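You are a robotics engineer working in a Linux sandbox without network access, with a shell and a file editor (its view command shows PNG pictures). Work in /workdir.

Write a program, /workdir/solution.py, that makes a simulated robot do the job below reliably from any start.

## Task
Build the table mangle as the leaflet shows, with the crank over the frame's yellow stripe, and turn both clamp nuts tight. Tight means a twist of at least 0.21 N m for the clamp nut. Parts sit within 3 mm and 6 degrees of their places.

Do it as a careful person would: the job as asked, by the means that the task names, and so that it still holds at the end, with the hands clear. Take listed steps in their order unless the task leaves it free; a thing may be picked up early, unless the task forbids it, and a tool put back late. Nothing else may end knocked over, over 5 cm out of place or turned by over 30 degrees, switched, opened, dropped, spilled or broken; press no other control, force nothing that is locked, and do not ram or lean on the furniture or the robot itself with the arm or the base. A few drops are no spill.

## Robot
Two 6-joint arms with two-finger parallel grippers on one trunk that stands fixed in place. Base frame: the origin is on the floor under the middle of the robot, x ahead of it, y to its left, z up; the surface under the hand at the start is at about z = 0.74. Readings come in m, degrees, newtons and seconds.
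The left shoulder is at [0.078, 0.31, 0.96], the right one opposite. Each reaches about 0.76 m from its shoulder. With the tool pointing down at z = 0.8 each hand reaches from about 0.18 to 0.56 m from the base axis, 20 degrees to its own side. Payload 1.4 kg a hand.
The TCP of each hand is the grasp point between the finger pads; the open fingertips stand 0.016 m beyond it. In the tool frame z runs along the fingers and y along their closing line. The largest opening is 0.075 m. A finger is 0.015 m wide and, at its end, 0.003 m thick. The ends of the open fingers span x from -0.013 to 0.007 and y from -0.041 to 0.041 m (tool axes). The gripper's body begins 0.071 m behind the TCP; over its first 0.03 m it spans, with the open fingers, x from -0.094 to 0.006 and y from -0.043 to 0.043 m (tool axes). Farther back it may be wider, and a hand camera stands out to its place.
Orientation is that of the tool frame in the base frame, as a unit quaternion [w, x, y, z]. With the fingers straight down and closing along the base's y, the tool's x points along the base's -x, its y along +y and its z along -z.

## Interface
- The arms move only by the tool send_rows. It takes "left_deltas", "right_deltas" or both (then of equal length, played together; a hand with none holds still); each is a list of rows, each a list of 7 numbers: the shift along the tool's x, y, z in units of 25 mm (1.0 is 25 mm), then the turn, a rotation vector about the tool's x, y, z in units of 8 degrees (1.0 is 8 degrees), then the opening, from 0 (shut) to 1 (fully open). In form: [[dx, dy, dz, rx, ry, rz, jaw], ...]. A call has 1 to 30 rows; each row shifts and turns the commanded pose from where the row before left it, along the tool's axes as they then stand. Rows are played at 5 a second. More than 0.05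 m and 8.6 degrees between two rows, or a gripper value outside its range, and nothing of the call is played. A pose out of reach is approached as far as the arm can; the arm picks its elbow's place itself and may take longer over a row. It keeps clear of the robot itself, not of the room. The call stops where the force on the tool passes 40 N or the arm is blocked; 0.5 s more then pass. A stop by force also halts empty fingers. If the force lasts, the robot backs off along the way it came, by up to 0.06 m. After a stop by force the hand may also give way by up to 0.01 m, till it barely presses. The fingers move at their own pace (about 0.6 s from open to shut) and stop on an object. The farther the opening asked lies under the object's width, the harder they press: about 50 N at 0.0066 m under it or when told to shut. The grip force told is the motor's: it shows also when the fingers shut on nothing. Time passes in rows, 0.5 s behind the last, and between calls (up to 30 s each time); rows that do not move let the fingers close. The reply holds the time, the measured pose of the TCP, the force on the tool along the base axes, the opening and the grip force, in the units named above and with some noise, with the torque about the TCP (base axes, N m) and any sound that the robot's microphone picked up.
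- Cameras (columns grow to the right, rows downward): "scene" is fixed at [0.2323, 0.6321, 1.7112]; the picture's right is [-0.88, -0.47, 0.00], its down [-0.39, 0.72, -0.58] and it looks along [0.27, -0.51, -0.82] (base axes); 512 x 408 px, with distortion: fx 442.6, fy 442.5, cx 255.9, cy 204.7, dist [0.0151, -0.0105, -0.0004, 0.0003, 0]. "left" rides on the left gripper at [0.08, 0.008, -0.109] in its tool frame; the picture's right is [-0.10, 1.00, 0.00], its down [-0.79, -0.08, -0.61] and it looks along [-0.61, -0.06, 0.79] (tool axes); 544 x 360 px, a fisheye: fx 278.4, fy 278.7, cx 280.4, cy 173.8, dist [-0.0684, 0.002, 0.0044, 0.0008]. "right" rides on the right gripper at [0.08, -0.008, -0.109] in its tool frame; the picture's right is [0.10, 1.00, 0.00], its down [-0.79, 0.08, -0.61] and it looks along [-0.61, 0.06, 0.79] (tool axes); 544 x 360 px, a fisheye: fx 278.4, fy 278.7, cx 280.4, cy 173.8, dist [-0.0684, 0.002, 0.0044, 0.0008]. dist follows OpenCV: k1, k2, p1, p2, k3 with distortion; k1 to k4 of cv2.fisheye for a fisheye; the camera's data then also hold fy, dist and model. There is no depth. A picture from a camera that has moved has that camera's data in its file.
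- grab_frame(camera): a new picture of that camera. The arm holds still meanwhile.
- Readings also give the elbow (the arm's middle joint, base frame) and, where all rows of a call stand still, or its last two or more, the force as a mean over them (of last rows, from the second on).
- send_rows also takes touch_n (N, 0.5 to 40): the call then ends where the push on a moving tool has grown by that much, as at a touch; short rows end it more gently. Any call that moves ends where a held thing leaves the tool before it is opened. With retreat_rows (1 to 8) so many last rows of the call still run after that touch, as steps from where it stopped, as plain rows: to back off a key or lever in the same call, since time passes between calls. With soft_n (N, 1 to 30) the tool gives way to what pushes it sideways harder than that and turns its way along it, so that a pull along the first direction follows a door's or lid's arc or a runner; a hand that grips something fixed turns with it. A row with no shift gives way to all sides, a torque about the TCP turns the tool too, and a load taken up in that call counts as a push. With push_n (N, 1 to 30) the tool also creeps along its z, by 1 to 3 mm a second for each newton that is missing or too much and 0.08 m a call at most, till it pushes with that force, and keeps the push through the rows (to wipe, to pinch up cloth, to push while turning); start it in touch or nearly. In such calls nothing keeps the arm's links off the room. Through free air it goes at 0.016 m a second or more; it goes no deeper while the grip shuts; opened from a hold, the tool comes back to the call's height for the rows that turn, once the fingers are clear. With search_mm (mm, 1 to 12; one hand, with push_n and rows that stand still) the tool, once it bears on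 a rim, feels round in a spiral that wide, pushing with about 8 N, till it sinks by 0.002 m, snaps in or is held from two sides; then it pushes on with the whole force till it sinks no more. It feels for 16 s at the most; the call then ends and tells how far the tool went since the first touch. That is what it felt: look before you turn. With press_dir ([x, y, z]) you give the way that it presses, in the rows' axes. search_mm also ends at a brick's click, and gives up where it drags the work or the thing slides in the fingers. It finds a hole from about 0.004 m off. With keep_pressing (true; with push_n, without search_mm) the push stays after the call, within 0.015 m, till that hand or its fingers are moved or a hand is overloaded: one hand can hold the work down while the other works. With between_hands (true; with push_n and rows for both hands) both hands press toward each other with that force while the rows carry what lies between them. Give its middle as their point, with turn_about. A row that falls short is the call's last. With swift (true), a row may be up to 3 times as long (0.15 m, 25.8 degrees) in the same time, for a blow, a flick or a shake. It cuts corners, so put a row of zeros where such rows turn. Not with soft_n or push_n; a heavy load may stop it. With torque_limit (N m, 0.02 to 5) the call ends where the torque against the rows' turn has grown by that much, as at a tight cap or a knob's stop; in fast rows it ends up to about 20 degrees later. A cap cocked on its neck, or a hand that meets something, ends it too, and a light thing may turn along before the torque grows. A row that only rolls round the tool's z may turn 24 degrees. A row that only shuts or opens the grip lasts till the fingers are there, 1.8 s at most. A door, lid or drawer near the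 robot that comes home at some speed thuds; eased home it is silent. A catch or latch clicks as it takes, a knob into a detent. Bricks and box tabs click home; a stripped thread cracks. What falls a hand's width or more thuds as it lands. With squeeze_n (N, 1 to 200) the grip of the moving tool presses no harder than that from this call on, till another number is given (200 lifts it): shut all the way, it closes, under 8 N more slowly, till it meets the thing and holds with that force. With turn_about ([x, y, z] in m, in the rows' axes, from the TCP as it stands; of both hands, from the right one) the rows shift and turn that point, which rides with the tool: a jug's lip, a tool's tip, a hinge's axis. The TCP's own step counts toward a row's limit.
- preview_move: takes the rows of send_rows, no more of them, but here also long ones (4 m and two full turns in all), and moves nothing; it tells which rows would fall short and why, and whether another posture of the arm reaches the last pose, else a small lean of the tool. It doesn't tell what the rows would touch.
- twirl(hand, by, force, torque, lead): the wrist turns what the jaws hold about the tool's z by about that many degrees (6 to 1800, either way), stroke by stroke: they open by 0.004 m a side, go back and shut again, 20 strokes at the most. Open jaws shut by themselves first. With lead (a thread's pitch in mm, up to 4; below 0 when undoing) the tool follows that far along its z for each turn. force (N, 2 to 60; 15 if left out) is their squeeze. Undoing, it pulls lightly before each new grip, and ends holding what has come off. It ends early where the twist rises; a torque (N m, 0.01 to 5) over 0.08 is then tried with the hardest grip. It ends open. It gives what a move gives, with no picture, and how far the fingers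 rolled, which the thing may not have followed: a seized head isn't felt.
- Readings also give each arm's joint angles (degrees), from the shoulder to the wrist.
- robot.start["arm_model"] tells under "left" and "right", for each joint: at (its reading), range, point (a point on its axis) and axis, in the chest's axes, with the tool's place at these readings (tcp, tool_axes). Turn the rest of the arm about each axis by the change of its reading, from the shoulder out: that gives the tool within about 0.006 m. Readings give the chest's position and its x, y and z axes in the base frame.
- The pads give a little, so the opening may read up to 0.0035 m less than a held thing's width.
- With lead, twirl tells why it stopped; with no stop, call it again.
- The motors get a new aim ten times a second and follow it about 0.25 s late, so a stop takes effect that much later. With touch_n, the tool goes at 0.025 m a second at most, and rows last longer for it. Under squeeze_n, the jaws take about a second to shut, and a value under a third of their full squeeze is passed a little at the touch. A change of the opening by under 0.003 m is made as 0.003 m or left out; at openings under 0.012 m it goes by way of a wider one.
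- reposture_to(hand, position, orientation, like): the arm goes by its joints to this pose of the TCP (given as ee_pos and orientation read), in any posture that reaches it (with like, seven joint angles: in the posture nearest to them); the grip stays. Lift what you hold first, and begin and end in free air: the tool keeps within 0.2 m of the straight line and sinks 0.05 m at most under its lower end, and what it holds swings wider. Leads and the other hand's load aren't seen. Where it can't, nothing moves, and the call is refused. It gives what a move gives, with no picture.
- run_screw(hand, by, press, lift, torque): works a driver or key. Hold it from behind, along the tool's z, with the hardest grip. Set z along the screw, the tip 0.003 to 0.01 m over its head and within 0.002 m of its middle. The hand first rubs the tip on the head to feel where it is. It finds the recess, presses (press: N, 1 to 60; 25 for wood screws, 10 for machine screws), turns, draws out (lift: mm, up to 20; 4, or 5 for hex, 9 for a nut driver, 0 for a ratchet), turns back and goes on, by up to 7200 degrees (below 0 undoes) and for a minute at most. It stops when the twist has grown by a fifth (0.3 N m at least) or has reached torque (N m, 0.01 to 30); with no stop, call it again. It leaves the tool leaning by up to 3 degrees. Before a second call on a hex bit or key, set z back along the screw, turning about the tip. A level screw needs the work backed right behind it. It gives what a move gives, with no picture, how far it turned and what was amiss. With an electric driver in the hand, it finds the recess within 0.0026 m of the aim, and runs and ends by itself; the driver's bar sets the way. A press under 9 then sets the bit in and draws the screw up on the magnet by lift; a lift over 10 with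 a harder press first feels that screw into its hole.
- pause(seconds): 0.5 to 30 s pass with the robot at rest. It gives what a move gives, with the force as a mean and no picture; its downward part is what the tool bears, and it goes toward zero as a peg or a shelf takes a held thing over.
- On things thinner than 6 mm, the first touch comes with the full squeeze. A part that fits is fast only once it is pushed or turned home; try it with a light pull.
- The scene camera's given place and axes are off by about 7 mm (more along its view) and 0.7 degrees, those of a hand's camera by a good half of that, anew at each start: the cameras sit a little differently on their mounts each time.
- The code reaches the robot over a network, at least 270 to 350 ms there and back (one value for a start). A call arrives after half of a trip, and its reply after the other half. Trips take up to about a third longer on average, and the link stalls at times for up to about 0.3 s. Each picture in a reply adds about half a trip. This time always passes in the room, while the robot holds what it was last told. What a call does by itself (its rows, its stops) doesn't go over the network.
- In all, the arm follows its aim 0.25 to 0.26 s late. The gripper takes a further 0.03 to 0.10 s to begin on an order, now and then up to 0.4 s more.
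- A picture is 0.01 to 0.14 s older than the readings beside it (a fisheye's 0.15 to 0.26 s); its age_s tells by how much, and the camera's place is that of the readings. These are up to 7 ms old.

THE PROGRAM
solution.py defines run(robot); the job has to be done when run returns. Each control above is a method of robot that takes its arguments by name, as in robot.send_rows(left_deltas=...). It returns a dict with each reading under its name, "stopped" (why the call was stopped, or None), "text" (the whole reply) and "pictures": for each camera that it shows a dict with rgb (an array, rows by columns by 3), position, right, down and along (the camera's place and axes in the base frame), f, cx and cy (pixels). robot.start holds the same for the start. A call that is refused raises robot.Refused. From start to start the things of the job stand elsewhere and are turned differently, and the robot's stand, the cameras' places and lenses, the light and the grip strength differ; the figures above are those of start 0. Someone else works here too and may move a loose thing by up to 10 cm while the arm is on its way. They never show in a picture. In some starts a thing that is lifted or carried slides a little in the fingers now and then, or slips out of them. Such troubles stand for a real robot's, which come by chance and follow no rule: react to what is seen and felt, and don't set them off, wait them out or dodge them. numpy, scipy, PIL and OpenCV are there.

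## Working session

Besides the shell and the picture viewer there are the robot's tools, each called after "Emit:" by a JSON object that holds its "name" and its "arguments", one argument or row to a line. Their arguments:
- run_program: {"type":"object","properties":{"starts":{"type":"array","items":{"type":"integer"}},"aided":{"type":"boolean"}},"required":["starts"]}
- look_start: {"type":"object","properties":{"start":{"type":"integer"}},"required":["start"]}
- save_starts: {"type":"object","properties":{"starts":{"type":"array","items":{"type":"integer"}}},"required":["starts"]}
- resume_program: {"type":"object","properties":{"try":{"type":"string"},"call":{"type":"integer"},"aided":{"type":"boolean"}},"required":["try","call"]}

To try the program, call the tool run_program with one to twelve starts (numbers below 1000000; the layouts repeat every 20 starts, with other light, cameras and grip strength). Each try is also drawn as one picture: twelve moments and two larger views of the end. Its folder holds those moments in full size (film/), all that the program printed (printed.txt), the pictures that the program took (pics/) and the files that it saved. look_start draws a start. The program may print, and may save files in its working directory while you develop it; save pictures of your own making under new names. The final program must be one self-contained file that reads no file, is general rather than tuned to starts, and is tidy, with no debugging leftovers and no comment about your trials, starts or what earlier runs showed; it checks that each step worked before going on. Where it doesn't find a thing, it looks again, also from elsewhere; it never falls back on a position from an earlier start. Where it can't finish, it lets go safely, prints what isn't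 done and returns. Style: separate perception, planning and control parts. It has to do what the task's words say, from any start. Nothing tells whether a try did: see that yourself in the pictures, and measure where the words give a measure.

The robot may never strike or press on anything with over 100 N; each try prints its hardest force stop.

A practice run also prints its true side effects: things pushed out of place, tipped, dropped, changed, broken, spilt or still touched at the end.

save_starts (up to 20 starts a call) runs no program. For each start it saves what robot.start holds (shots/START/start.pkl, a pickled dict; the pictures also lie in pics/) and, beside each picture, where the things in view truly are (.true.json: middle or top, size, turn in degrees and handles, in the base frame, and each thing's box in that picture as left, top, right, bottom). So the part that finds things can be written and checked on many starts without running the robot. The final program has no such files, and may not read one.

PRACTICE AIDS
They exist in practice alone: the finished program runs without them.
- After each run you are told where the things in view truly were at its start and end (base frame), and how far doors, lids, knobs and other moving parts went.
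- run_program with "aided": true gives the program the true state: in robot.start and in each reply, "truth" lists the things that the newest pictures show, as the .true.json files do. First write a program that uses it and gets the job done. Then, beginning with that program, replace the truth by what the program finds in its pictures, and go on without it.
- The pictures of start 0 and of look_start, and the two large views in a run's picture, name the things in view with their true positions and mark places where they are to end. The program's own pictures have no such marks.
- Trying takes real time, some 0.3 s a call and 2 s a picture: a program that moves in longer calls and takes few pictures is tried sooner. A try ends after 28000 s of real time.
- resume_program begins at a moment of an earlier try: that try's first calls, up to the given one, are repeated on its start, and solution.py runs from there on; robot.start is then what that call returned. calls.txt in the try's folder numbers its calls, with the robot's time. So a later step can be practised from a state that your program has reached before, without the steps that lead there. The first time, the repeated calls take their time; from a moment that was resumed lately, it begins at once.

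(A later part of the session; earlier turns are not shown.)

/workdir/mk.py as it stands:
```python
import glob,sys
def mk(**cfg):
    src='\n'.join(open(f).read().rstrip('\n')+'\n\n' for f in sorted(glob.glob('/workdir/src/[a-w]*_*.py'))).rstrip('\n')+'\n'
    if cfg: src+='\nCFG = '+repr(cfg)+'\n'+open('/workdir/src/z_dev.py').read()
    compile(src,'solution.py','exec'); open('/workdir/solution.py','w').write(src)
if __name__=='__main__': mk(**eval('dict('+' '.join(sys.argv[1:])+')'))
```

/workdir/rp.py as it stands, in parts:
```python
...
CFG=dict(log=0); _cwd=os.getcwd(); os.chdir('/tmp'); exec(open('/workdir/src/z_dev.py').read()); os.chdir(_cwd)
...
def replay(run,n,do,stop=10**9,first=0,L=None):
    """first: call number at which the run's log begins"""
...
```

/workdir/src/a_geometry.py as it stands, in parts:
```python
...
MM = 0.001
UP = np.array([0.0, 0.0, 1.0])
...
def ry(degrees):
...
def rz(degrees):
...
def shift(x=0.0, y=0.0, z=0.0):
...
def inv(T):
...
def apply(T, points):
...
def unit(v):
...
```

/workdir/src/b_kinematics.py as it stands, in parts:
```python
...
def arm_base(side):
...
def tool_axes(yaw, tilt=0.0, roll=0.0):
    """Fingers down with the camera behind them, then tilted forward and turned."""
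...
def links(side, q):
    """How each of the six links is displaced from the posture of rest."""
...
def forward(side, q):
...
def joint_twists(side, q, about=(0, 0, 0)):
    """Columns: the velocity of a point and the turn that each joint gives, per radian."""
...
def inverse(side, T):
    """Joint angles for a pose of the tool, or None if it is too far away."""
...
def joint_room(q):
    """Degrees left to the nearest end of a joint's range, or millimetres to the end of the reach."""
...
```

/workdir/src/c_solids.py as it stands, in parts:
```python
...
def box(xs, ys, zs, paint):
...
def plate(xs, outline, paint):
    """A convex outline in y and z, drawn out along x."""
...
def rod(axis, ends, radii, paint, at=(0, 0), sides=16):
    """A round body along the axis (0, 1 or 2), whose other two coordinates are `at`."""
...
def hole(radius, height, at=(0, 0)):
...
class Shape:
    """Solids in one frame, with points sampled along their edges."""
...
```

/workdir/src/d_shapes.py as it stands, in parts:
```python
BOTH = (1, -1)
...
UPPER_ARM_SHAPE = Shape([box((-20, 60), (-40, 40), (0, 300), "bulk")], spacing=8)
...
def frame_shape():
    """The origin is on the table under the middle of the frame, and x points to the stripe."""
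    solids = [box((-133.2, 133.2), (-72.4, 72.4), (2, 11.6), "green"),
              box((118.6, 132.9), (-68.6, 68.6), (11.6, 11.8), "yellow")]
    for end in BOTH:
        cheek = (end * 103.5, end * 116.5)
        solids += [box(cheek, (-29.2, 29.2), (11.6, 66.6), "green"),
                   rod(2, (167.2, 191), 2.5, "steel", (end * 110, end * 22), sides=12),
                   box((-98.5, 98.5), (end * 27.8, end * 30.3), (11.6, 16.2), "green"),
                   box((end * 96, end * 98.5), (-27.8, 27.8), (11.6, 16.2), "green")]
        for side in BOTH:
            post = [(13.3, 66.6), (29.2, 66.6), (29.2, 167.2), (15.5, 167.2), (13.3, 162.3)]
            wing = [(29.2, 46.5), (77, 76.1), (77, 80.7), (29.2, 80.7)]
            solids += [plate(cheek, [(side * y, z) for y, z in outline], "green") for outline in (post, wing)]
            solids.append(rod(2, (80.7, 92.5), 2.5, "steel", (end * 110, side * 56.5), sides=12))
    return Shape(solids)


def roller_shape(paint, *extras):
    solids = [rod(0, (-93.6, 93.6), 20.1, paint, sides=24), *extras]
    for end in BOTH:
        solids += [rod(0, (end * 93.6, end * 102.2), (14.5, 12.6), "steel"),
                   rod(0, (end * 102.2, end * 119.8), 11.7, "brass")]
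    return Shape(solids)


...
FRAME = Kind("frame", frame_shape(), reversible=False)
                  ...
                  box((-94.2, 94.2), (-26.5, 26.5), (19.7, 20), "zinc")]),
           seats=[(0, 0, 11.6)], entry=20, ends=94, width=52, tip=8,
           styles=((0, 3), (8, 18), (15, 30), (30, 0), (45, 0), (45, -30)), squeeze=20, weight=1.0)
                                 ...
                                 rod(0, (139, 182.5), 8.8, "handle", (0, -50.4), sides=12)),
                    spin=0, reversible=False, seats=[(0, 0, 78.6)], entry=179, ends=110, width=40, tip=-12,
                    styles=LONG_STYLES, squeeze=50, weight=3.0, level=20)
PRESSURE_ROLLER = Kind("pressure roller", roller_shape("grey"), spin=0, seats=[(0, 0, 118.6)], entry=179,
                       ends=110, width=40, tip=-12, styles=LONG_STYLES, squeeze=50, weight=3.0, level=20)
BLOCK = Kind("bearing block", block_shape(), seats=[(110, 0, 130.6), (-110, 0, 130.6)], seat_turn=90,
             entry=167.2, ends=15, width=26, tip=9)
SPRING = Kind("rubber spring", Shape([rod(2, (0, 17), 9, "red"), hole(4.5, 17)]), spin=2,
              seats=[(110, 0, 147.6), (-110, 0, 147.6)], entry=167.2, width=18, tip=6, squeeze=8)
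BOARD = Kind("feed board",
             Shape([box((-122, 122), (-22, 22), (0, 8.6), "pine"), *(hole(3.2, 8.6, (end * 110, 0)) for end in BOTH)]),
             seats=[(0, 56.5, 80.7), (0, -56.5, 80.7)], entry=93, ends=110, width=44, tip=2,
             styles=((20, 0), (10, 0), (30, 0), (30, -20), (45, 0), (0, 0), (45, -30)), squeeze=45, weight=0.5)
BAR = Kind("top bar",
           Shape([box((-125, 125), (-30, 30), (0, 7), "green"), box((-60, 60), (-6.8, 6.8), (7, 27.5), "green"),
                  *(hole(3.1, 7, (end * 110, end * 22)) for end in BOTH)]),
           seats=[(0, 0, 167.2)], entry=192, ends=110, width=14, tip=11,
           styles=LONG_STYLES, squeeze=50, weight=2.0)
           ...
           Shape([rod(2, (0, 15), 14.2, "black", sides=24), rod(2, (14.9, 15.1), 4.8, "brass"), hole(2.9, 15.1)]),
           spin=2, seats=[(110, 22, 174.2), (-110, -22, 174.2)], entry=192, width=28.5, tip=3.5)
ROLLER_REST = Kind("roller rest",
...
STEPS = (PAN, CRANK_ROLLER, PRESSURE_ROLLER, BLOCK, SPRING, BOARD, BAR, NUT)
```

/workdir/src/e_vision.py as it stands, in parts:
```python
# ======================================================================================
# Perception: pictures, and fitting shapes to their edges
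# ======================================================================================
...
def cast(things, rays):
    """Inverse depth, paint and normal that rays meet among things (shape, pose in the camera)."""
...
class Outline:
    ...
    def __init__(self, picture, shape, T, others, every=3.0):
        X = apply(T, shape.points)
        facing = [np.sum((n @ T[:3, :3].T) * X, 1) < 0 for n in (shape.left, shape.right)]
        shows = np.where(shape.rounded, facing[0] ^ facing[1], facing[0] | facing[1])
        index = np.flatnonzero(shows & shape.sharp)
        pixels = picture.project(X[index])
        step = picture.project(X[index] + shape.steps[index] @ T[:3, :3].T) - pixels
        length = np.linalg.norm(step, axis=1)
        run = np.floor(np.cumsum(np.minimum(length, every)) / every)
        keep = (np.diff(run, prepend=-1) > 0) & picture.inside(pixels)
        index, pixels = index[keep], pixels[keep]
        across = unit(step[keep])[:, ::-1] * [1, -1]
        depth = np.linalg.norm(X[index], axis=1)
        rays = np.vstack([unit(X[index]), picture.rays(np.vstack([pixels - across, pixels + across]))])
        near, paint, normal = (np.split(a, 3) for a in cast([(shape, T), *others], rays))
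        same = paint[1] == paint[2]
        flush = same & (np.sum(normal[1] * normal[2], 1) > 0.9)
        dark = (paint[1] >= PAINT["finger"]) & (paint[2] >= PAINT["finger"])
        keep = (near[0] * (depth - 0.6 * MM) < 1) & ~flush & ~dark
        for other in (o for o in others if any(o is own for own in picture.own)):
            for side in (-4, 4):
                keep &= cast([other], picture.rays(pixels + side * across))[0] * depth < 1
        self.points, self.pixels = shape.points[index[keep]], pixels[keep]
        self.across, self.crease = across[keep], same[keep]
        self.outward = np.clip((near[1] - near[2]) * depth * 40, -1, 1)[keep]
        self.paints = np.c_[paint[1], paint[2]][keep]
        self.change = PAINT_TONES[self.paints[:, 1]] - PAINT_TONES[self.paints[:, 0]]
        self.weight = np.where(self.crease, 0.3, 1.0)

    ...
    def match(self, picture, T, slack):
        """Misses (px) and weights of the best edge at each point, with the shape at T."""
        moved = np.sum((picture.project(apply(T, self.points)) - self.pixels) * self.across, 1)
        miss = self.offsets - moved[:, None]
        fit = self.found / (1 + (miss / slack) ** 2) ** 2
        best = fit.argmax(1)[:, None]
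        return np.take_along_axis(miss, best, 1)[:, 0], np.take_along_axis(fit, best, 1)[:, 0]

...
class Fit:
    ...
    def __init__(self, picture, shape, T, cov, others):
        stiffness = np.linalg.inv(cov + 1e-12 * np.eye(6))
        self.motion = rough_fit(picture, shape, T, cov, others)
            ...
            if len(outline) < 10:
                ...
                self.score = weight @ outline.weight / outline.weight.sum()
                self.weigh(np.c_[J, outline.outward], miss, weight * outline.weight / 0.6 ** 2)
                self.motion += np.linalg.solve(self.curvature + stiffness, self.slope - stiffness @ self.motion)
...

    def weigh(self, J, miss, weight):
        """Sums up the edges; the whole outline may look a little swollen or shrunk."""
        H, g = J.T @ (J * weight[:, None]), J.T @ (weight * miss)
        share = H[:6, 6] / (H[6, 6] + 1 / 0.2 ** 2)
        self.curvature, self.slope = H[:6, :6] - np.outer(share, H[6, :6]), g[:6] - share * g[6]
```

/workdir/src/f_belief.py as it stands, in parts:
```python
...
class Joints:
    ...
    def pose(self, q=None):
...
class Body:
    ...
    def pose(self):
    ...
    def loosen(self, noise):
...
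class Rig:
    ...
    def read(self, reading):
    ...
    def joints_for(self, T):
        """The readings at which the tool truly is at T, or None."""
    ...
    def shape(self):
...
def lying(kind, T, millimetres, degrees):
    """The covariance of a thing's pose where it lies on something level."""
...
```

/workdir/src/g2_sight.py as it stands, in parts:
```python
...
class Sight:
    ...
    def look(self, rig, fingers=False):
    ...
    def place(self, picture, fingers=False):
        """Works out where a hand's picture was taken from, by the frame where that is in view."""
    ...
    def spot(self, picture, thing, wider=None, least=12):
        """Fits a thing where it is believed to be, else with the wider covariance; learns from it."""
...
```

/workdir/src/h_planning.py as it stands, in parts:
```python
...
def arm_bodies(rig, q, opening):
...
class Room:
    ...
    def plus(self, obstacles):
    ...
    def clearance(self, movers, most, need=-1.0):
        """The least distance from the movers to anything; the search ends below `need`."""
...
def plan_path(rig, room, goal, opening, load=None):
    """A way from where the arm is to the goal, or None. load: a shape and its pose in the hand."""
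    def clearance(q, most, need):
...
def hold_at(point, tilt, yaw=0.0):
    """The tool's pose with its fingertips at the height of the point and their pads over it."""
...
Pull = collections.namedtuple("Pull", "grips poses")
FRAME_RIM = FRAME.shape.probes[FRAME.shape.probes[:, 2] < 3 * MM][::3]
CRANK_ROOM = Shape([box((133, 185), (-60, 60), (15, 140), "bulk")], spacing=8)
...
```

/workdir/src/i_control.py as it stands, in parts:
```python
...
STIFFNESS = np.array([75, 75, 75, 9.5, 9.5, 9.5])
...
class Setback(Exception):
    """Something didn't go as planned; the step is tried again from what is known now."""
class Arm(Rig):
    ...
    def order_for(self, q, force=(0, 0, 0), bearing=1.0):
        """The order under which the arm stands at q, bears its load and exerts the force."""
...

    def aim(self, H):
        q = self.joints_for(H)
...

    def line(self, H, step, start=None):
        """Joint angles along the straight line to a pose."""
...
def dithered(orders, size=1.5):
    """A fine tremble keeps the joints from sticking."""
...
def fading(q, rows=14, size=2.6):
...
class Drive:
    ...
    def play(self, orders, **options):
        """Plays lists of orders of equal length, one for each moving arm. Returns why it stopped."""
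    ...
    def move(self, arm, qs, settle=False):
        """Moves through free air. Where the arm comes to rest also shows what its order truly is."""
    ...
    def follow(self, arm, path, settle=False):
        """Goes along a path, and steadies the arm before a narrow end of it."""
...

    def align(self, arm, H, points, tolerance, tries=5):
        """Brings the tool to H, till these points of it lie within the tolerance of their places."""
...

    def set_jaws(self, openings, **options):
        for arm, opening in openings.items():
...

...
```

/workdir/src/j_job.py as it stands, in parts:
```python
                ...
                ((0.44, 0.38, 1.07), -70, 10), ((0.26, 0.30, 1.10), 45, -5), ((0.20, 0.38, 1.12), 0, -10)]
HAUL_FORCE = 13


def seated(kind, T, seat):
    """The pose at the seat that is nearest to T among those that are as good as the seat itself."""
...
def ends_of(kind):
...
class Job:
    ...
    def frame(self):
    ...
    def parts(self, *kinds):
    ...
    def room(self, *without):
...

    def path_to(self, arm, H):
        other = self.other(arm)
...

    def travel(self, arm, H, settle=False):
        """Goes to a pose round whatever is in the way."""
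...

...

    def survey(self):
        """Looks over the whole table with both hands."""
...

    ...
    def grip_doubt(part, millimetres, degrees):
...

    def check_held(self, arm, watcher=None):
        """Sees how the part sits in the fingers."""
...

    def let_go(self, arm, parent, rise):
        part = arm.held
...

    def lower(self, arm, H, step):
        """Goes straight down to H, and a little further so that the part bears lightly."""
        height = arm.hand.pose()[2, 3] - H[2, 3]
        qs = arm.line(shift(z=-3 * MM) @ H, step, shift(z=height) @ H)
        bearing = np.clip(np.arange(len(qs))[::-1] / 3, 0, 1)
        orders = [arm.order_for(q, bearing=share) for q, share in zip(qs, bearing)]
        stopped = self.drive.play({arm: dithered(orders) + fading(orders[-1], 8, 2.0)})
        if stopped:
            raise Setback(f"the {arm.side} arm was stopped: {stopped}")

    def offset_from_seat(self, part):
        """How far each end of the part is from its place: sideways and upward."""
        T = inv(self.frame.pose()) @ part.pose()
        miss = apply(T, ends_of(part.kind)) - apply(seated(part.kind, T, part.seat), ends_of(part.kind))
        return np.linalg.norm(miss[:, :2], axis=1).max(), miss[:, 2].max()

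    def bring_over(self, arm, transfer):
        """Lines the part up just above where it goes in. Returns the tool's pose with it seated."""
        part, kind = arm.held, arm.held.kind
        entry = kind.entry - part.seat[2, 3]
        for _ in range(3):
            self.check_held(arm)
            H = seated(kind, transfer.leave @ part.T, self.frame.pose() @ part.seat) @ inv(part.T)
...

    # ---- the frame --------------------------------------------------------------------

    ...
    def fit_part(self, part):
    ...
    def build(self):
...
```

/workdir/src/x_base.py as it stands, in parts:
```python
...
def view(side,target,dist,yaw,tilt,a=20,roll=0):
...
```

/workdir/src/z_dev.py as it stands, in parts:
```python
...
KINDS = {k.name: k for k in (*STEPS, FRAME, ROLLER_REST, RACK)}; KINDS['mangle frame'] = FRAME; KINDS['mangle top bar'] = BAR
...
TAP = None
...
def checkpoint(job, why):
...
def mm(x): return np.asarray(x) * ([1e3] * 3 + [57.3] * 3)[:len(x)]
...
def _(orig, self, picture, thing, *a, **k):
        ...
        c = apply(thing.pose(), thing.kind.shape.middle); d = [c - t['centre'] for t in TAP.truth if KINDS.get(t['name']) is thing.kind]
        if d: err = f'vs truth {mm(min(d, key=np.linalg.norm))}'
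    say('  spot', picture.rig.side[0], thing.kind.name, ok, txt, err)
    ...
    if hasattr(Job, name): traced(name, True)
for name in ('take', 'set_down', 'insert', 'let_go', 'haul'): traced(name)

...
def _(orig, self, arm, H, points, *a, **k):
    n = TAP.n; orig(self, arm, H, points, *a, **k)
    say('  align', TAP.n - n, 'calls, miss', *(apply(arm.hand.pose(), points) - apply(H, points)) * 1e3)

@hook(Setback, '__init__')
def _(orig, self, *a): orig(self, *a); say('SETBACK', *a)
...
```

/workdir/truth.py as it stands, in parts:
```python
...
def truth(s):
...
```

View /workdir/v/a.png

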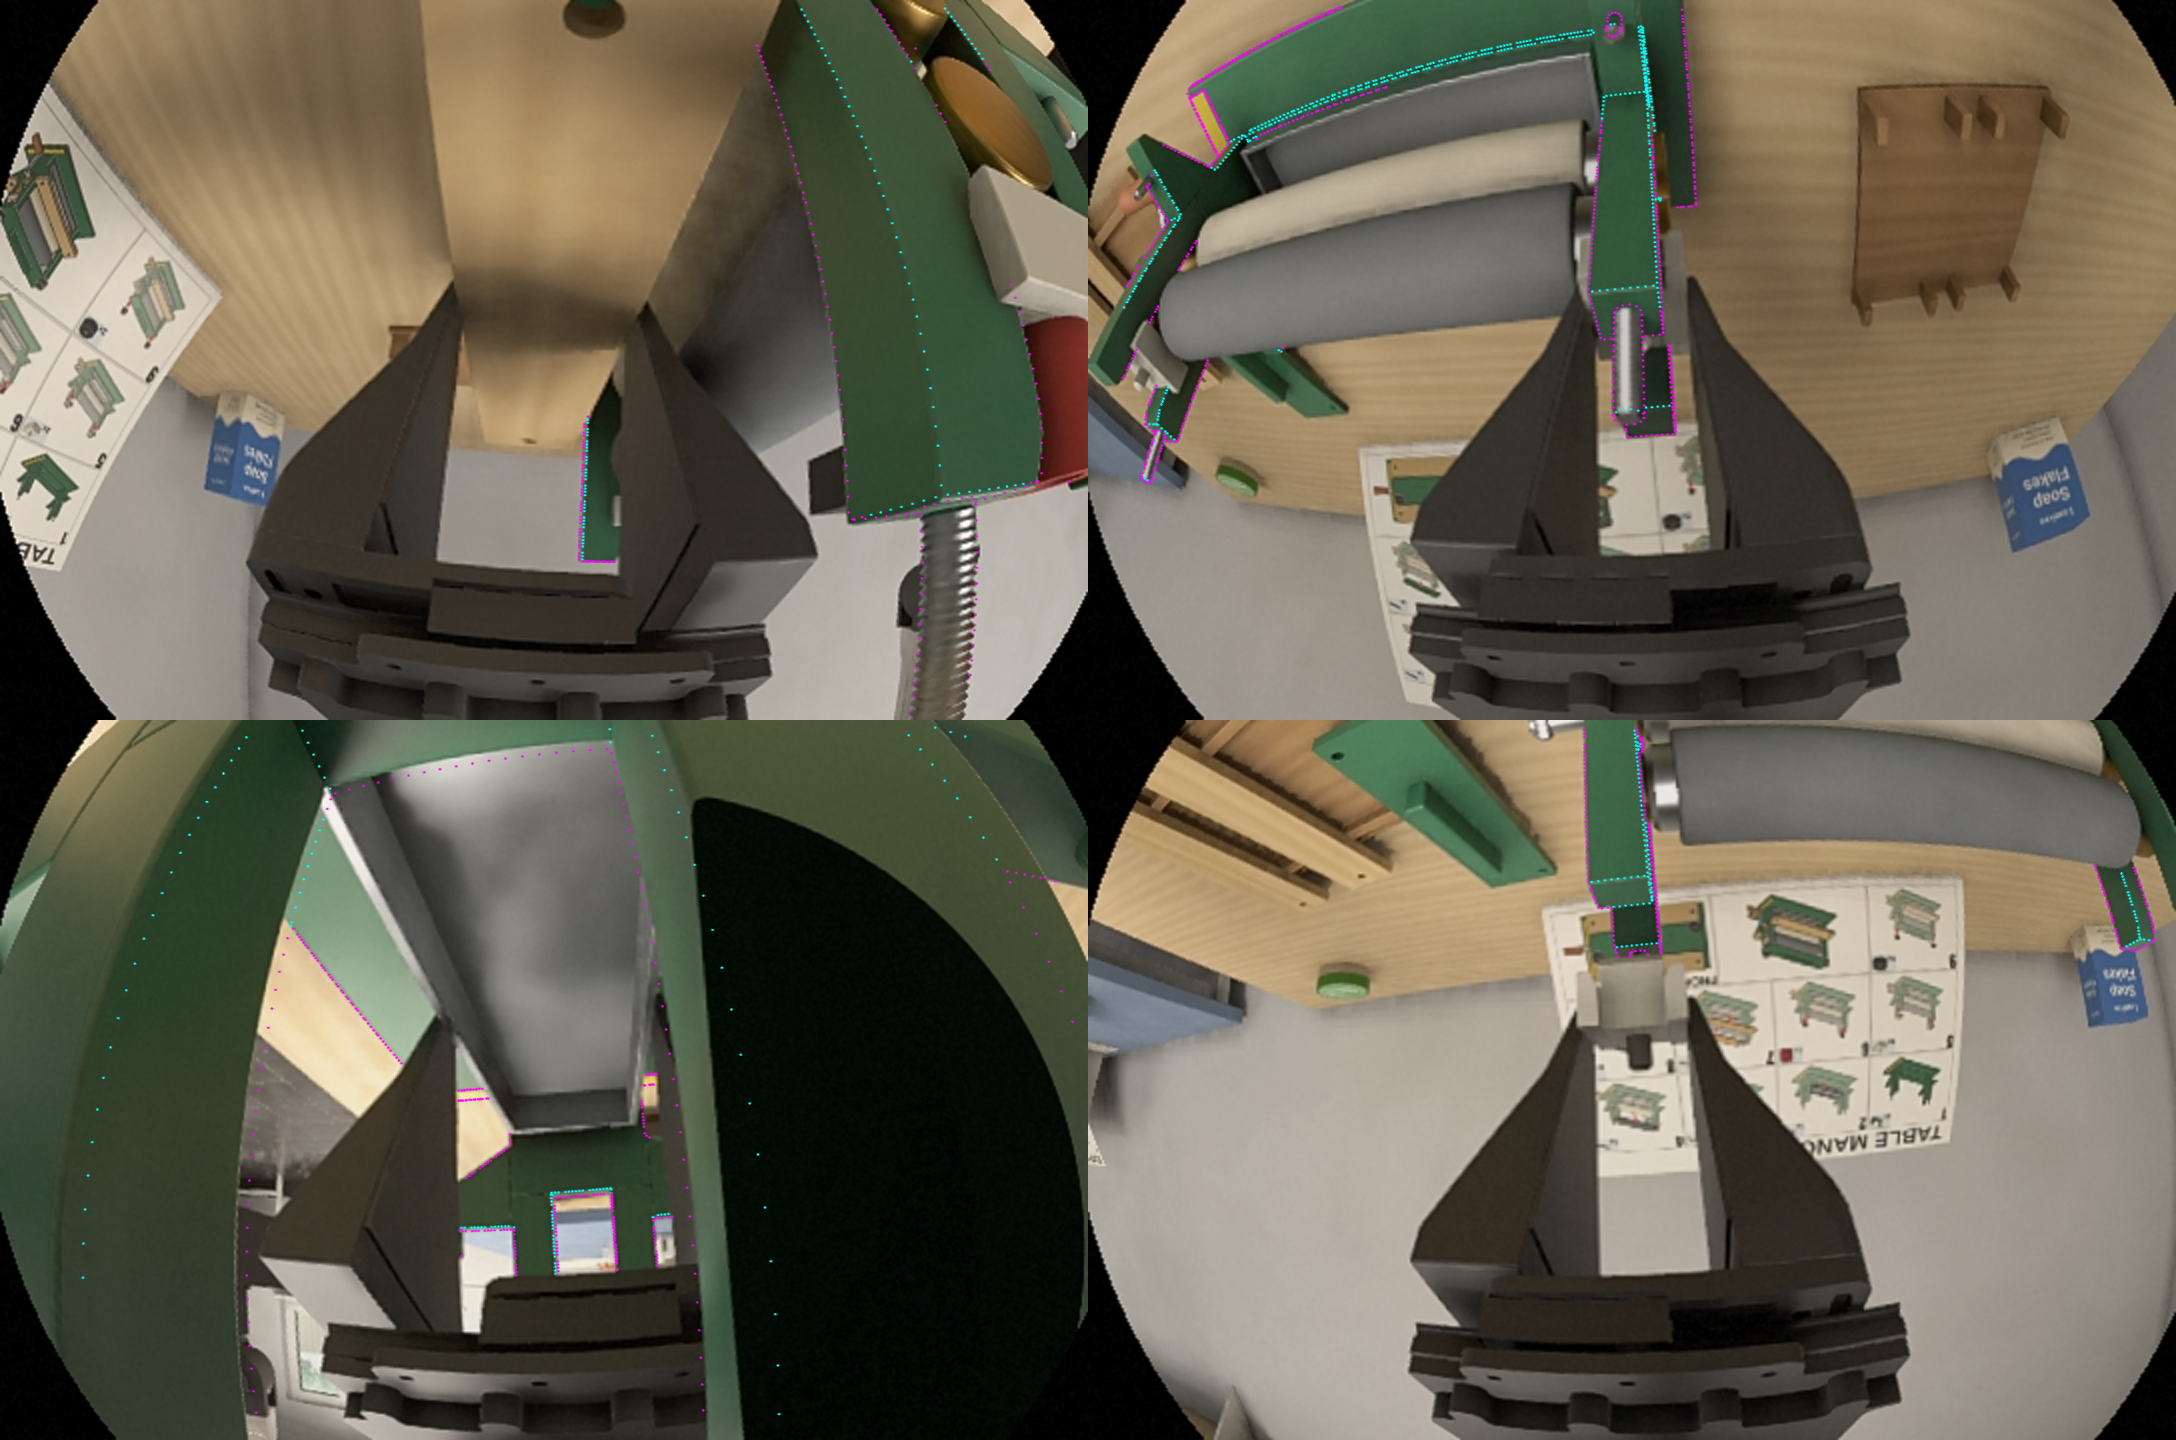

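```bash
cd /workdir && python - <<'E'
def sub(p,*pairs):
    s=open(p).read()
    for a,b in pairs:
        assert a in s,(p,a); s=s.replace(a,b)
    open(p,'w').write(s)
open('ed.py','w').write('''def sub(p,*pairs):
    p='/workdir/src/'+p+'.py'; s=open(p).read()
    for a,b in pairs:
        assert a in s,(p,a); s=s.replace(a,b)
    open(p,'w').write(s)
def between(p,a,b,new):
    p='/workdir/src/'+p+'.py'; s=open(p).read(); i=s.index(a); j=s.index(b,i) if b else len(s)
    open(p,'w').write(s[:i]+new+s[j:])
''')
from ed import *
between('d_shapes','    solids = [box((-133.2','def roller_shape','''    solids = [box((-133.8, 133.8), (-74.2, 74.2), (4.6, 11.6), "green"),
              box((119.3, 133.6), (-68.7, 68.7), (11.6, 11.8), "yellow")]
    for end in BOTH:
        cheek = (end * 103.2, end * 116.7)
        solids += [box(cheek, (-29.6, 29.6), (11.6, 68), "green"),
                   rod(2, (167.8, 192), 2.8, "steel", (end * 110, end * 22), sides=12),
                   box((-98.8, 98.8), (end * 27.4, end * 30.4), (11.6, 17.3), "green"),
                   box((end * 96.5, end * 98.8), (-27.4, 27.4), (11.6, 17.3), "green")]
        for side in BOTH:
            post = [(12.9, 68), (29.6, 68), (29.6, 167.8), (14.5, 167.8), (12.9, 161)]
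            wing = [(29.6, 45.8), (77.2, 77.4), (77.2, 81.6), (29.6, 81.6)]
            solids += [plate(cheek, [(side * y, z) for y, z in outline], "green") for outline in (post, wing)]
            solids.append(rod(2, (81.6, 93.5), 2.3, "steel", (end * 110, side * 56.5), sides=12))
    return Shape(solids)


''')
sub('d_shapes',('seats=[(0, 0, 11.6)], entry=20','seats=[(0, 0, 12)], entry=19'),('(0, 0, 78.6)], entry=179','(0, 0, 80)], entry=180'),
 ('(0, 0, 118.6)], entry=179','(0, 0, 120)], entry=180'),('[(110, 0, 130.6), (-110, 0, 130.6)]','[(110, 0, 132), (-110, 0, 132)]'),
 ('entry=167.2, ends=15','entry=168, ends=15'),('[(110, 0, 147.6), (-110, 0, 147.6)], entry=167.2','[(110, 0, 150), (-110, 0, 150)], entry=161'),
 ('hole(3.2, 8.6,','hole(3.8, 8.8,'),('(-22, 22), (0, 8.6)','(-22, 22), (0.2, 8.8)'),('[(0, 56.5, 80.7), (0, -56.5, 80.7)], entry=93','[(0, 56.5, 82), (0, -56.5, 82)], entry=94'),
 ('(0, 0, 167.2)]','(0, 0, 168)]'),('174.2','175'))
sub('h_planning',('[:, 2] < 3 * MM][::3]','[:, 2] < 6 * MM][::3]'))
sub('e_vision',('''        self.outward = np.clip''','''        self.scale = picture.focus[0] * MM / depth[keep]
        self.outward = np.clip'''),
 ('fit = self.found / (1 + (miss / slack) ** 2) ** 2','fit = self.found / (1 + (miss / np.hypot(slack, 0.25 * self.scale)[:, None]) ** 2) ** 2'),
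 ('self.weigh(np.c_[J, outline.outward], miss, weight * outline.weight / 0.6 ** 2)',
  '''self.weigh(np.c_[J, outline.outward, outline.outward * outline.scale], miss,
                           weight * outline.weight / (0.25 + 0.25 * outline.scale ** 2))'''),
 ('''the whole outline may look a little swollen or shrunk."""''','''the outline may be a little swollen or shrunk, in pixels and in truth."""'''),
 ('''        share = H[:6, 6] / (H[6, 6] + 1 / 0.2 ** 2)
        self.curvature, self.slope = H[:6, :6] - np.outer(share, H[6, :6]), g[:6] - share * g[6]''',
 '''        share = H[:6, 6:] @ np.linalg.inv(H[6:, 6:] + np.eye(2) / 0.2 ** 2)
        self.curvature, self.slope = H[:6, :6] - share @ H[6:, :6], g[:6] - share @ g[6:]'''))
sub('z_dev',('''        if d: err = f'vs truth {mm(min(d, key=np.linalg.norm))}\'''','''        e = [apply(self.frame.pose(), [0, 0, .096]) - t['centre'] for t in TAP.truth if KINDS.get(t['name']) is FRAME]
        if thing is self.frame: d = e
        if d: err = f'vs truth {mm(min(d, key=np.linalg.norm))}' + (f' fr {mm(e[0])}' if e else '')'''))
E
cat > t5.py <<'E'
exec(open('rp.py').read())
CFG['verbose']=1
DEVLOG=sys.stdout
def passive(run,n,first,stop):
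    """feeds the logged readings, looks as the program would"""
    return replay(run,n,lambda j:j.build(),stop=stop,first=first)
passive('020',308,207,326)
E
python t5.py | cut -c1-230
```

```text
[308 0s] ===== fit_part feed board
[308 0s] take right feed board
[311 916s]   spot r frame True sc 0.65 n 139 su 1.6 mo [-1.1 -0.5 -0.7 -0.1 -0.1  0.2] vs truth [-0.9  0.3  0.5] fr [-0.9  0.3  0.5]
[311 916s]   spot r feed board True sc 0.81 n 167 su 2.5 mo [ 0.2 -1.   1.9 -0.3 -0.1 -0. ] vs truth [ 1.4 -1.  -1. ] fr [-1.2  0.4  0.5]
[314 930s]   align 2 calls, miss [-1.7  0.8 -0.5]
[315 931s]   jaws right 43.0 F 49.9
[316 933s] insert right
[321 950s]   spot r frame True sc 0.35 n 219 su 2.4 mo [ 0.3  1.  -0.4 -0.1  0.4  0.2] / sc 0.46 n 222 su 1.8 mo [ 0.8  1.5 -0.3 -0.   0.4  0.3] vs truth [ 0.3 -1.1  0.4] fr [ 0.3 -1.1  0.4]
[321 950s]   spot r feed board True sc 0.47 n 182 su 1.1 mo [ 0.5  0.3  0.9 -0.1 -0.4  0.1] / sc 0.49 n 181 su 0.3 mo [ 0.4  0.4  1.  -0.1 -0.4  0.1] vs truth [ 1.3 -0.1  0.1] fr [ 0.3 -1.1  0.4]
[321 950s]   offset [ 1.5 22.4] ends [-0.7  1.4 22.4] [-0.7 -0.3 20.4]
```

```bash
cd /workdir && ls -l --time-style=full-iso runs/020_start0/ck* runs/020_start0/dev.txt runs/020_start0/film.png runs/020_start0/o413* runs/020_start0/o209* runs/020_start0/solution.py runs/019_start0/ck* | awk '{print $7,$9}' | cut -c1-8,19-; ls -d runs/*; ls -l --time-style=full-iso runs/006*/film.png | awk '{print $7,$9}'
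```

```text
01:09:33 runs/019_start0/ck113.pkl
01:10:42 runs/019_start0/ck141.pkl
01:12:28 runs/019_start0/ck177.pkl
01:13:39 runs/019_start0/ck207.pkl
01:27:36 runs/020_start0/ck207.pkl
01:28:42 runs/020_start0/ck235.pkl
01:29:26 runs/020_start0/ck254.pkl
01:30:52 runs/020_start0/ck289.pkl
01:31:37 runs/020_start0/ck308.pkl
01:36:42 runs/020_start0/dev.txt
00:00:00 runs/020_start0/film.png
01:27:40 runs/020_start0/o209_block.jpg
01:36:41 runs/020_start0/o413_board.jpg
01:23:40 runs/020_start0/solution.py
runs/002_start1
runs/003_start12
runs/004_start12
runs/005_start0
runs/006_start14
runs/006_start16
runs/006_start5
runs/006_start8
runs/007_start16
runs/008_start14
runs/009_start5
runs/010_start14
runs/010_start5
runs/011_start14
runs/011_start5
runs/012_start5
runs/013_start0
runs/014_start0
runs/015_start0
runs/016_start0
runs/017_start0
runs/018_start0
runs/019_start0
runs/020_start0
00:00:00.000000000 runs/006_start14/film.png
00:00:00.000000000 runs/006_start16/film.png
00:00:00.000000000 runs/006_start5/film.png
00:00:00.000000000 runs/006_start8/film.png
```

```bash
cd /workdir && for r in runs/006* runs/010* runs/011*; do ls -l --time-style=full-iso $r/*.pkl $r/solution.py 2>/dev/null | awk '{print substr($7,1,8),$9}' | tr '\n' ' '; echo; done; cat exp1.py | head -40
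```

```text
23:12:47 runs/006_start14/log.pkl 23:11:24 runs/006_start14/solution.py 
23:12:53 runs/006_start16/log.pkl 23:11:25 runs/006_start16/solution.py 
23:12:51 runs/006_start5/log.pkl 23:11:25 runs/006_start5/solution.py 
23:12:45 runs/006_start8/log.pkl 23:11:25 runs/006_start8/solution.py 
23:36:39 runs/010_start14/log.pkl 23:34:37 runs/010_start14/solution.py 
23:36:43 runs/010_start5/log.pkl 23:34:41 runs/010_start5/solution.py 
23:38:09 runs/011_start14/log.pkl 23:38:01 runs/011_start14/solution.py 
23:38:12 runs/011_start5/log.pkl 23:38:04 runs/011_start5/solution.py 
arms=job.arms; D=job.drive
def show(tag):
    for arm in arms:
        A=forward(arm.side,arm.joints.q); J=joint_twists(arm.side,arm.joints.q,A[:3,3]); w=np.linalg.solve(J.T,STIFFNESS*np.radians(arm.order-arm.joints.q))
        say(tag,arm.side[0],A[:3,3]*1e3,'W',w,'read',D.reply[arm.side+'_ft_force'],D.reply[arm.side+'_wrist_torque'])
for arm in arms:
    arm.read(robot.start); arm.order=arm.joints.q.copy(); arm.jaw=0.0
show('0')
q0={a:a.joints.q.copy() for a in arms}
for f in (6,8,10,12,14,16,0):
    D.play({a:list(np.linspace(a.order,a.order_for(q0[a],np.array([-f,0,0.7*f])),7)[1:])+[a.order_for(q0[a],np.array([-f,0,0.7*f]))]*3 for a in arms}); show(f)
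    if f==16:
        q0={a:a.joints.q.copy() for a in arms}
D.set_jaws({a:0.042 for a in arms}); show('open')
```

```bash
cd /workdir && cat > t6.py <<'E'
from lib import *
for x in (0.405,0.43,0.455,0.48):
  for y in (0.06,0.11,0.16):
    out=[]
    for tilt in (0,10,15,20,30,40):
        sw=math.degrees(math.atan2(y-.3,x-.06)); ok=[]
        for a in range(-130,131,5):
            m=min(joint_room(inverse('left',hold_at(np.array([x,y,.74+z]),tilt,sw+a))) for z in (.178,.2))
            if m>6: ok.append(a)
        out.append(f'{tilt}:'+(f'{min(ok)}..{max(ok)}({len(ok)*5-5})' if ok else '-'))
    print(x,y,*out)
E
python t6.py
```

```text
0.405 0.06 0:-115..115(75) 10:-90..90(180) 15:-85..85(170) 20:-85..85(170) 30:-85..85(170) 40:-80..80(160)
0.405 0.11 0:-115..115(165) 10:-110..110(220) 15:-100..100(200) 20:-95..95(190) 30:-90..90(180) 40:-85..85(170)
0.405 0.16 0:-115..115(230) 10:-110..110(220) 15:-110..110(220) 20:-100..100(200) 30:-90..90(180) 40:-85..85(170)
0.43 0.06 0:-115..115(15) 10:-70..70(140) 15:-75..75(150) 20:-80..80(160) 30:-80..80(160) 40:-80..80(160)
0.43 0.11 0:-115..115(85) 10:-95..95(190) 15:-90..90(180) 20:-85..85(170) 30:-85..85(170) 40:-80..80(160)
0.43 0.16 0:-115..115(155) 10:-110..110(220) 15:-100..100(200) 20:-95..95(190) 30:-85..85(170) 40:-85..85(170)
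0.455 0.06 0:- 10:-20..20(40) 15:-60..60(120) 20:-70..70(140) 30:-75..75(150) 40:-75..75(150)
0.455 0.11 0:-115..115(25) 10:-70..70(140) 15:-80..80(160) 20:-80..80(160) 30:-80..80(160) 40:-80..80(160)
0.455 0.16 0:-115..115(75) 10:-90..90(180) 15:-90..90(180) 20:-85..85(170) 30:-85..85(170) 40:-80..80(160)
0.48 0.06 0:- 10:- 15:-40..40(80) 20:-60..60(120) 30:-70..70(140) 40:-70..70(140)
0.48 0.11 0:- 10:-25..25(50) 15:-60..60(120) 20:-70..70(140) 30:-75..75(150) 40:-75..75(150)
0.48 0.16 0:-115..115(15) 10:-65..65(130) 15:-75..75(150) 20:-75..75(150) 30:-80..80(160) 40:-80..80(160)
```

```bash
cd /workdir && python - <<'E'
from ed import *
sub('h_planning',('''# ======================================================================================
# Planning: which hand''','''def vantages(rig, shape, T, room):
    """Poses of the tool from which its camera sees much of a shape, the best first."""
    middle, points = apply(T, shape.middle), apply(T, shape.probes[::len(shape.probes) // 150 + 1])
    x, y, _ = middle - arm_base(rig.side)
    views = []
    for turn, tilt, distance in itertools.product((0, 35, -35, 70, -70), (-15, 5, 25, 45), (0.2, 0.27, 0.35, 0.45)):
        R = tool_axes(math.degrees(math.atan2(y, x)) + turn, tilt)
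        eye = middle - distance * R @ ry(-18) @ UP
        H = pose(R, eye - R @ rig.mount[:3, 3])
        q = rig.joints_for(H)
        if joint_room(q) > 8 and room.clearance(arm_bodies(rig, q, rig.opening), 0.04, 0.04) >= 0.04:
            nearness = cast([(other, shift(*-eye) @ place) for other, place in room.obstacles], unit(points - eye))[0]
            seen = np.mean(nearness * (np.linalg.norm(points - eye, axis=1) - 2 * MM) < 1)
            views.append((seen - distance - abs(turn) / 2000 - abs(tilt - 5) / 500, H))
    return [H for _, H in sorted(views, key=lambda view: -view[0])]


def stroke(rig, H, centre):
    """The longest clockwise turn of the tool, through or near H, about an upright axis."""
    poses = [shift(*centre) @ pose(rz(-angle)) @ shift(*-centre) @ H for angle in np.arange(0, 720, 7.5)]
    runs = itertools.groupby(poses, lambda T: joint_room(rig.joints_for(T)) > 5)
    return max((list(run) for reached, run in runs if reached), key=len, default=[])


# ======================================================================================
# Planning: which hand'''))
sub('d_shapes',('entry=192, width=28.5, tip=3.5)','entry=192, width=28.5, tip=3.5,\n           styles=((20, 0), (30, 0), (12, 0)), squeeze=15)'))
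sub('i_control',('''    def aim(self, H):''','''    def twist(self):
        """The torque with which the hand turns what it grips clockwise, from how far the joints lag."""
        J = joint_twists(self.side, self.joints.q, forward(self.side, self.joints.q)[:3, 3])
        return -np.linalg.solve(J.T, STIFFNESS * np.radians(self.order - self.joints.q))[5]

    def aim(self, H):'''))
between('j_job','    def path_to(','    def travel','''    def room_for(self, arm, *without):
        other = self.other(arm)
        return self.room(arm.held, *without).plus(arm_bodies(other, other.joints.q, other.opening) +
                                                  [(UPPER_ARM_SHAPE, links(other.side, other.joints.q)[1])])

    def path_to(self, arm, H):
        load = arm.held and (arm.held.kind.shape, arm.held.T)
        return plan_path(arm, self.room_for(arm), arm.aim(H), max(arm.opening, arm.jaw), load)

''')
sub('j_job',('''    def survey(self):''','''    def look_at(self, arm, thing, skip=0):
        """Takes a picture of where a thing is believed to be, from a good place. None if there is none."""
        for H in vantages(arm, *thing.body, self.room_for(arm, thing))[skip:skip + 4]:
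            path = self.path_to(arm, H)
            if path:
                self.drive.follow(arm, path)
                return self.sight.look(arm)
        return None

    def survey(self):'''),
('HAUL_FORCE = 13\n','HAUL_FORCE = 13\nSEARCH = ((0, 0), (0, 0), (0, 0), (2, 0), (-2, 0), (0, 2), (0, -2), (0, 0))\n'))
between('j_job','    def check_held','    def let_go','''    def check_held(self, arm):
        """Sees how the part sits in the fingers."""
        part = arm.held
        part.loosen(self.grip_doubt(part, 0.25, 0.3))
        if arm.opening < part.kind.width - 6 * MM:
            raise Setback(f"a {part.kind.name} slipped out")
        return self.sight.spot(self.sight.look(arm), part, self.grip_doubt(part, 4, 7))

''')
between('j_job','    def lower(','    def offset_from_seat','''    def lower(self, arm, H, step):
        """Goes straight down to H, and a little further so that the part bears lightly."""
        height = arm.hand.pose()[2, 3] - H[2, 3]
        qs = arm.line(shift(z=-3 * MM) @ H, step, shift(z=height) @ H)
        bearing = np.clip(np.arange(len(qs))[::-1] / 3, 0, 1)
        orders = [arm.order_for(q, bearing=share) for q, share in zip(qs, bearing)]
        stopped = self.drive.play({arm: dithered(orders) + fading(orders[-1], 8, 2.0)})
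        if stopped:
            raise Setback(f"the {arm.side} arm was stopped: {stopped}")

    def slide_in(self, arm, H):
        """Lowers the part to H in stages, and stops where it catches."""
        height, stage = arm.hand.pose()[2, 3] - H[2, 3], 0.016
        while height > stage + 6 * MM:
            start, height, stage = shift(z=height) @ H, height - stage, 0.03
            qs = arm.line(shift(z=height) @ H, 0.002, start)
            self.drive.play({arm: dithered([arm.order_for(q) for q in qs + qs[-1:] * 4])})
            if arm.hand.pose()[2, 3] - H[2, 3] > height + 7 * MM:
                return
        self.lower(arm, H, 0.002)

''')
between('j_job','    def bring_over','    # ---- the frame','''    def bring_over(self, arm, transfer, aside):
        """Lines the part up just above where it goes in. Returns the tool's pose with it seated."""
        part, kind = arm.held, arm.held.kind
        entry, points = kind.entry - part.seat[2, 3], apply(part.T, ends_of(kind))
        for turn in range(3):
            self.check_held(arm)
            seat = self.frame.pose() @ shift(*aside) @ part.seat
            H = seated(kind, transfer.leave @ part.T, seat) @ inv(part.T)
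            over = shift(z=entry + (3.5 if kind.small else 4.5) * MM) @ H
            if not self.drive.align(arm, over, points, (0.7 if turn < 2 else 1.0) * MM):
                break
        return H

    def insert(self, arm, transfer):
        """Lowers the part into its seat. If it catches, the other hand looks too, and it is tried again."""
        part, kind = arm.held, arm.held.kind
        above = shift(z=transfer.site.rise) @ transfer.leave
        self.travel(arm, above, settle=True)
        for attempt, aside in enumerate(SEARCH):
            if attempt in (1, 2):
                picture = self.look_at(self.other(arm), part, skip=3 * (attempt - 1))
                if picture:
                    self.sight.spot(picture, part, self.grip_doubt(part, 4, 7))
            self.slide_in(arm, self.bring_over(arm, transfer, np.array(aside) * MM))
            self.frame.loosen(lying(FRAME, self.frame.T, 0.2, 0.05))
            self.check_held(arm)
            sideways, height = self.offset_from_seat(part)
            if sideways < 2.8 * MM and height < 2.5 * MM:
                self.let_go(arm, self.frame, transfer.site.rise + 0.015)
                self.sight.spot(self.sight.look(arm), part)
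                return
            self.drive.move(arm, dithered(arm.line(above, 0.004)), settle=True)
        raise Setback(f"a {kind.name} doesn't go in")

''')
between('i_control','    def align','    def set_jaws','''    def align(self, arm, H, points, tolerance, tries=4):
        """Brings the tool to H, till these points of it lie within the tolerance of their places.

        Returns whether it had to move."""
        for moves in range(tries):
            miss = (apply(arm.hand.pose(), points) - apply(H, points)) * [1, 1, 0.4]
            if np.linalg.norm(miss, axis=1).max() < tolerance * (1 + 0.15 * moves):
                return moves > 0
            self.move(arm, arm.line(H, 0.008), settle=True)
        return True

''')
sub('z_dev',("n = TAP.n; orig(self, arm, H, points, *a, **k)","n = TAP.n; r = orig(self, arm, H, points, *a, **k)"),
 ("apply(H, points)) * 1e3)\n","apply(H, points)) * 1e3)\n    return r\n"),
 ("'let_go', 'haul')","'let_go', 'haul', 'look_at', 'slide_in')"))
E
cat > exp1.py <<'E'
for kind in STEPS:
    for part,seat in zip(sorted(job.parts(kind),key=lambda p:tuple(p.seat[:2,3])),sorted(kind.seats,key=lambda s:tuple(s[:2,3]))): part.seat=seat
job.frame.T=job.frame.T@shift(z=-1.2*MM)
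for th in job.sight.things:
    if th.parent is job.frame: th.T=shift(z=1.2*MM)@th.T
for kind in (BOARD,BAR):
    for part in job.parts(kind): job.fit_part(part)
checkpoint(job,'nuts')
E
cat mkx.py; python mkx.py "ck='/workdir/runs/020_start0/ck308.pkl'"
```

```text
import mk,sys
mk.mk(do="G.update(locals()); exec("+repr(open('/workdir/exp1.py').read())+",G)",**eval('dict('+' '.join(sys.argv[1:])+')'))
```

Emit:
{"name": "resume_program", "arguments": {
  "try": "020_start0",
  "call": 308,
  "aided": true
}}

```text
start 0: the program ran to its end; ended at 1804 s after 284 calls; force stops 0; side effects: wj bridge is still touched; picture: runs/021_start0/film.png
truly, at the start (base frame, m): mangle frame middle [0.555, 0.059, 0.836], turned -93.0 degrees; crank roller middle [0.548, 0.279, 0.759], turned 8.0 degrees; pressure roller middle [0.503, 0.362, 0.766], turned 8.0 degrees; drip pan middle [0.616, 0.486, 0.75], turned 22.0 degrees; mangle top bar middle [0.573, -0.191, 0.766], turned 5.0 degrees; bearing block middle [0.343, 0.248, 0.753], turned 43.0 degrees; feed board middle [0.515, -0.384, 0.758], turned 12.0 degrees; rubber spring middle [0.488, -0.118, 0.748], turned -55.0 degrees; bearing block middle [0.359, 0.038, 0.753], turned -136.0 degrees; feed board middle [0.499, -0.311, 0.758], turned 12.0 degrees; rubber spring middle [0.426, 0.033, 0.748], turned 116.0 degrees; clamp nut middle [0.371, -0.098, 0.747], turned -85.0 degrees; clamp nut middle [0.327, -0.163, 0.747], turned -124.0 degrees; ribbed board middle [0.497, -0.301, 0.747], turned -78.0 degrees; roller rest middle [0.508, 0.327, 0.754], turned -82.0 degrees
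truly, at the end (base frame, m): mangle frame middle [0.431, 0.034, 0.836], turned -89.0 degrees; crank roller middle [0.415, 0.002, 0.81], turned -89.0 degrees; pressure roller middle [0.431, 0.035, 0.86], turned -89.0 degrees; drip pan middle [0.43, 0.035, 0.762], turned -89.0 degrees; mangle top bar middle [0.409, 0.048, 0.95], turned 76.0 degrees; feed board middle [0.488, 0.035, 0.826], turned 91.0 degrees; rubber spring middle [0.434, -0.075, 0.898], turned -69.0 degrees; bearing block middle [0.429, 0.145, 0.885], turned -90.0 degrees; feed board middle [0.35, 0.058, 0.798], turned 75.0 degrees; rubber spring middle [0.429, 0.145, 0.898], turned 143.0 degrees; clamp nut middle [0.35, 0.499, 0.747], turned -4.0 degrees; clamp nut middle [0.325, -0.524, 0.747], turned 169.0 degrees; roller rest middle [0.508, 0.327, 0.754], turned -82.0 degrees; ribbed board middle [0.497, -0.301, 0.747], turned -78.0 degrees
[592 1804s] SETBACK a top bar doesn't go in
<module>:7 
fit_part:1798 return self.insert(route[0].rig, route[0])
insert:1718 raise Setback(f"a {kind.name} doesn't go in") Setback("a top bar doesn't go in")
[592 1804s] end, cpu 17
```

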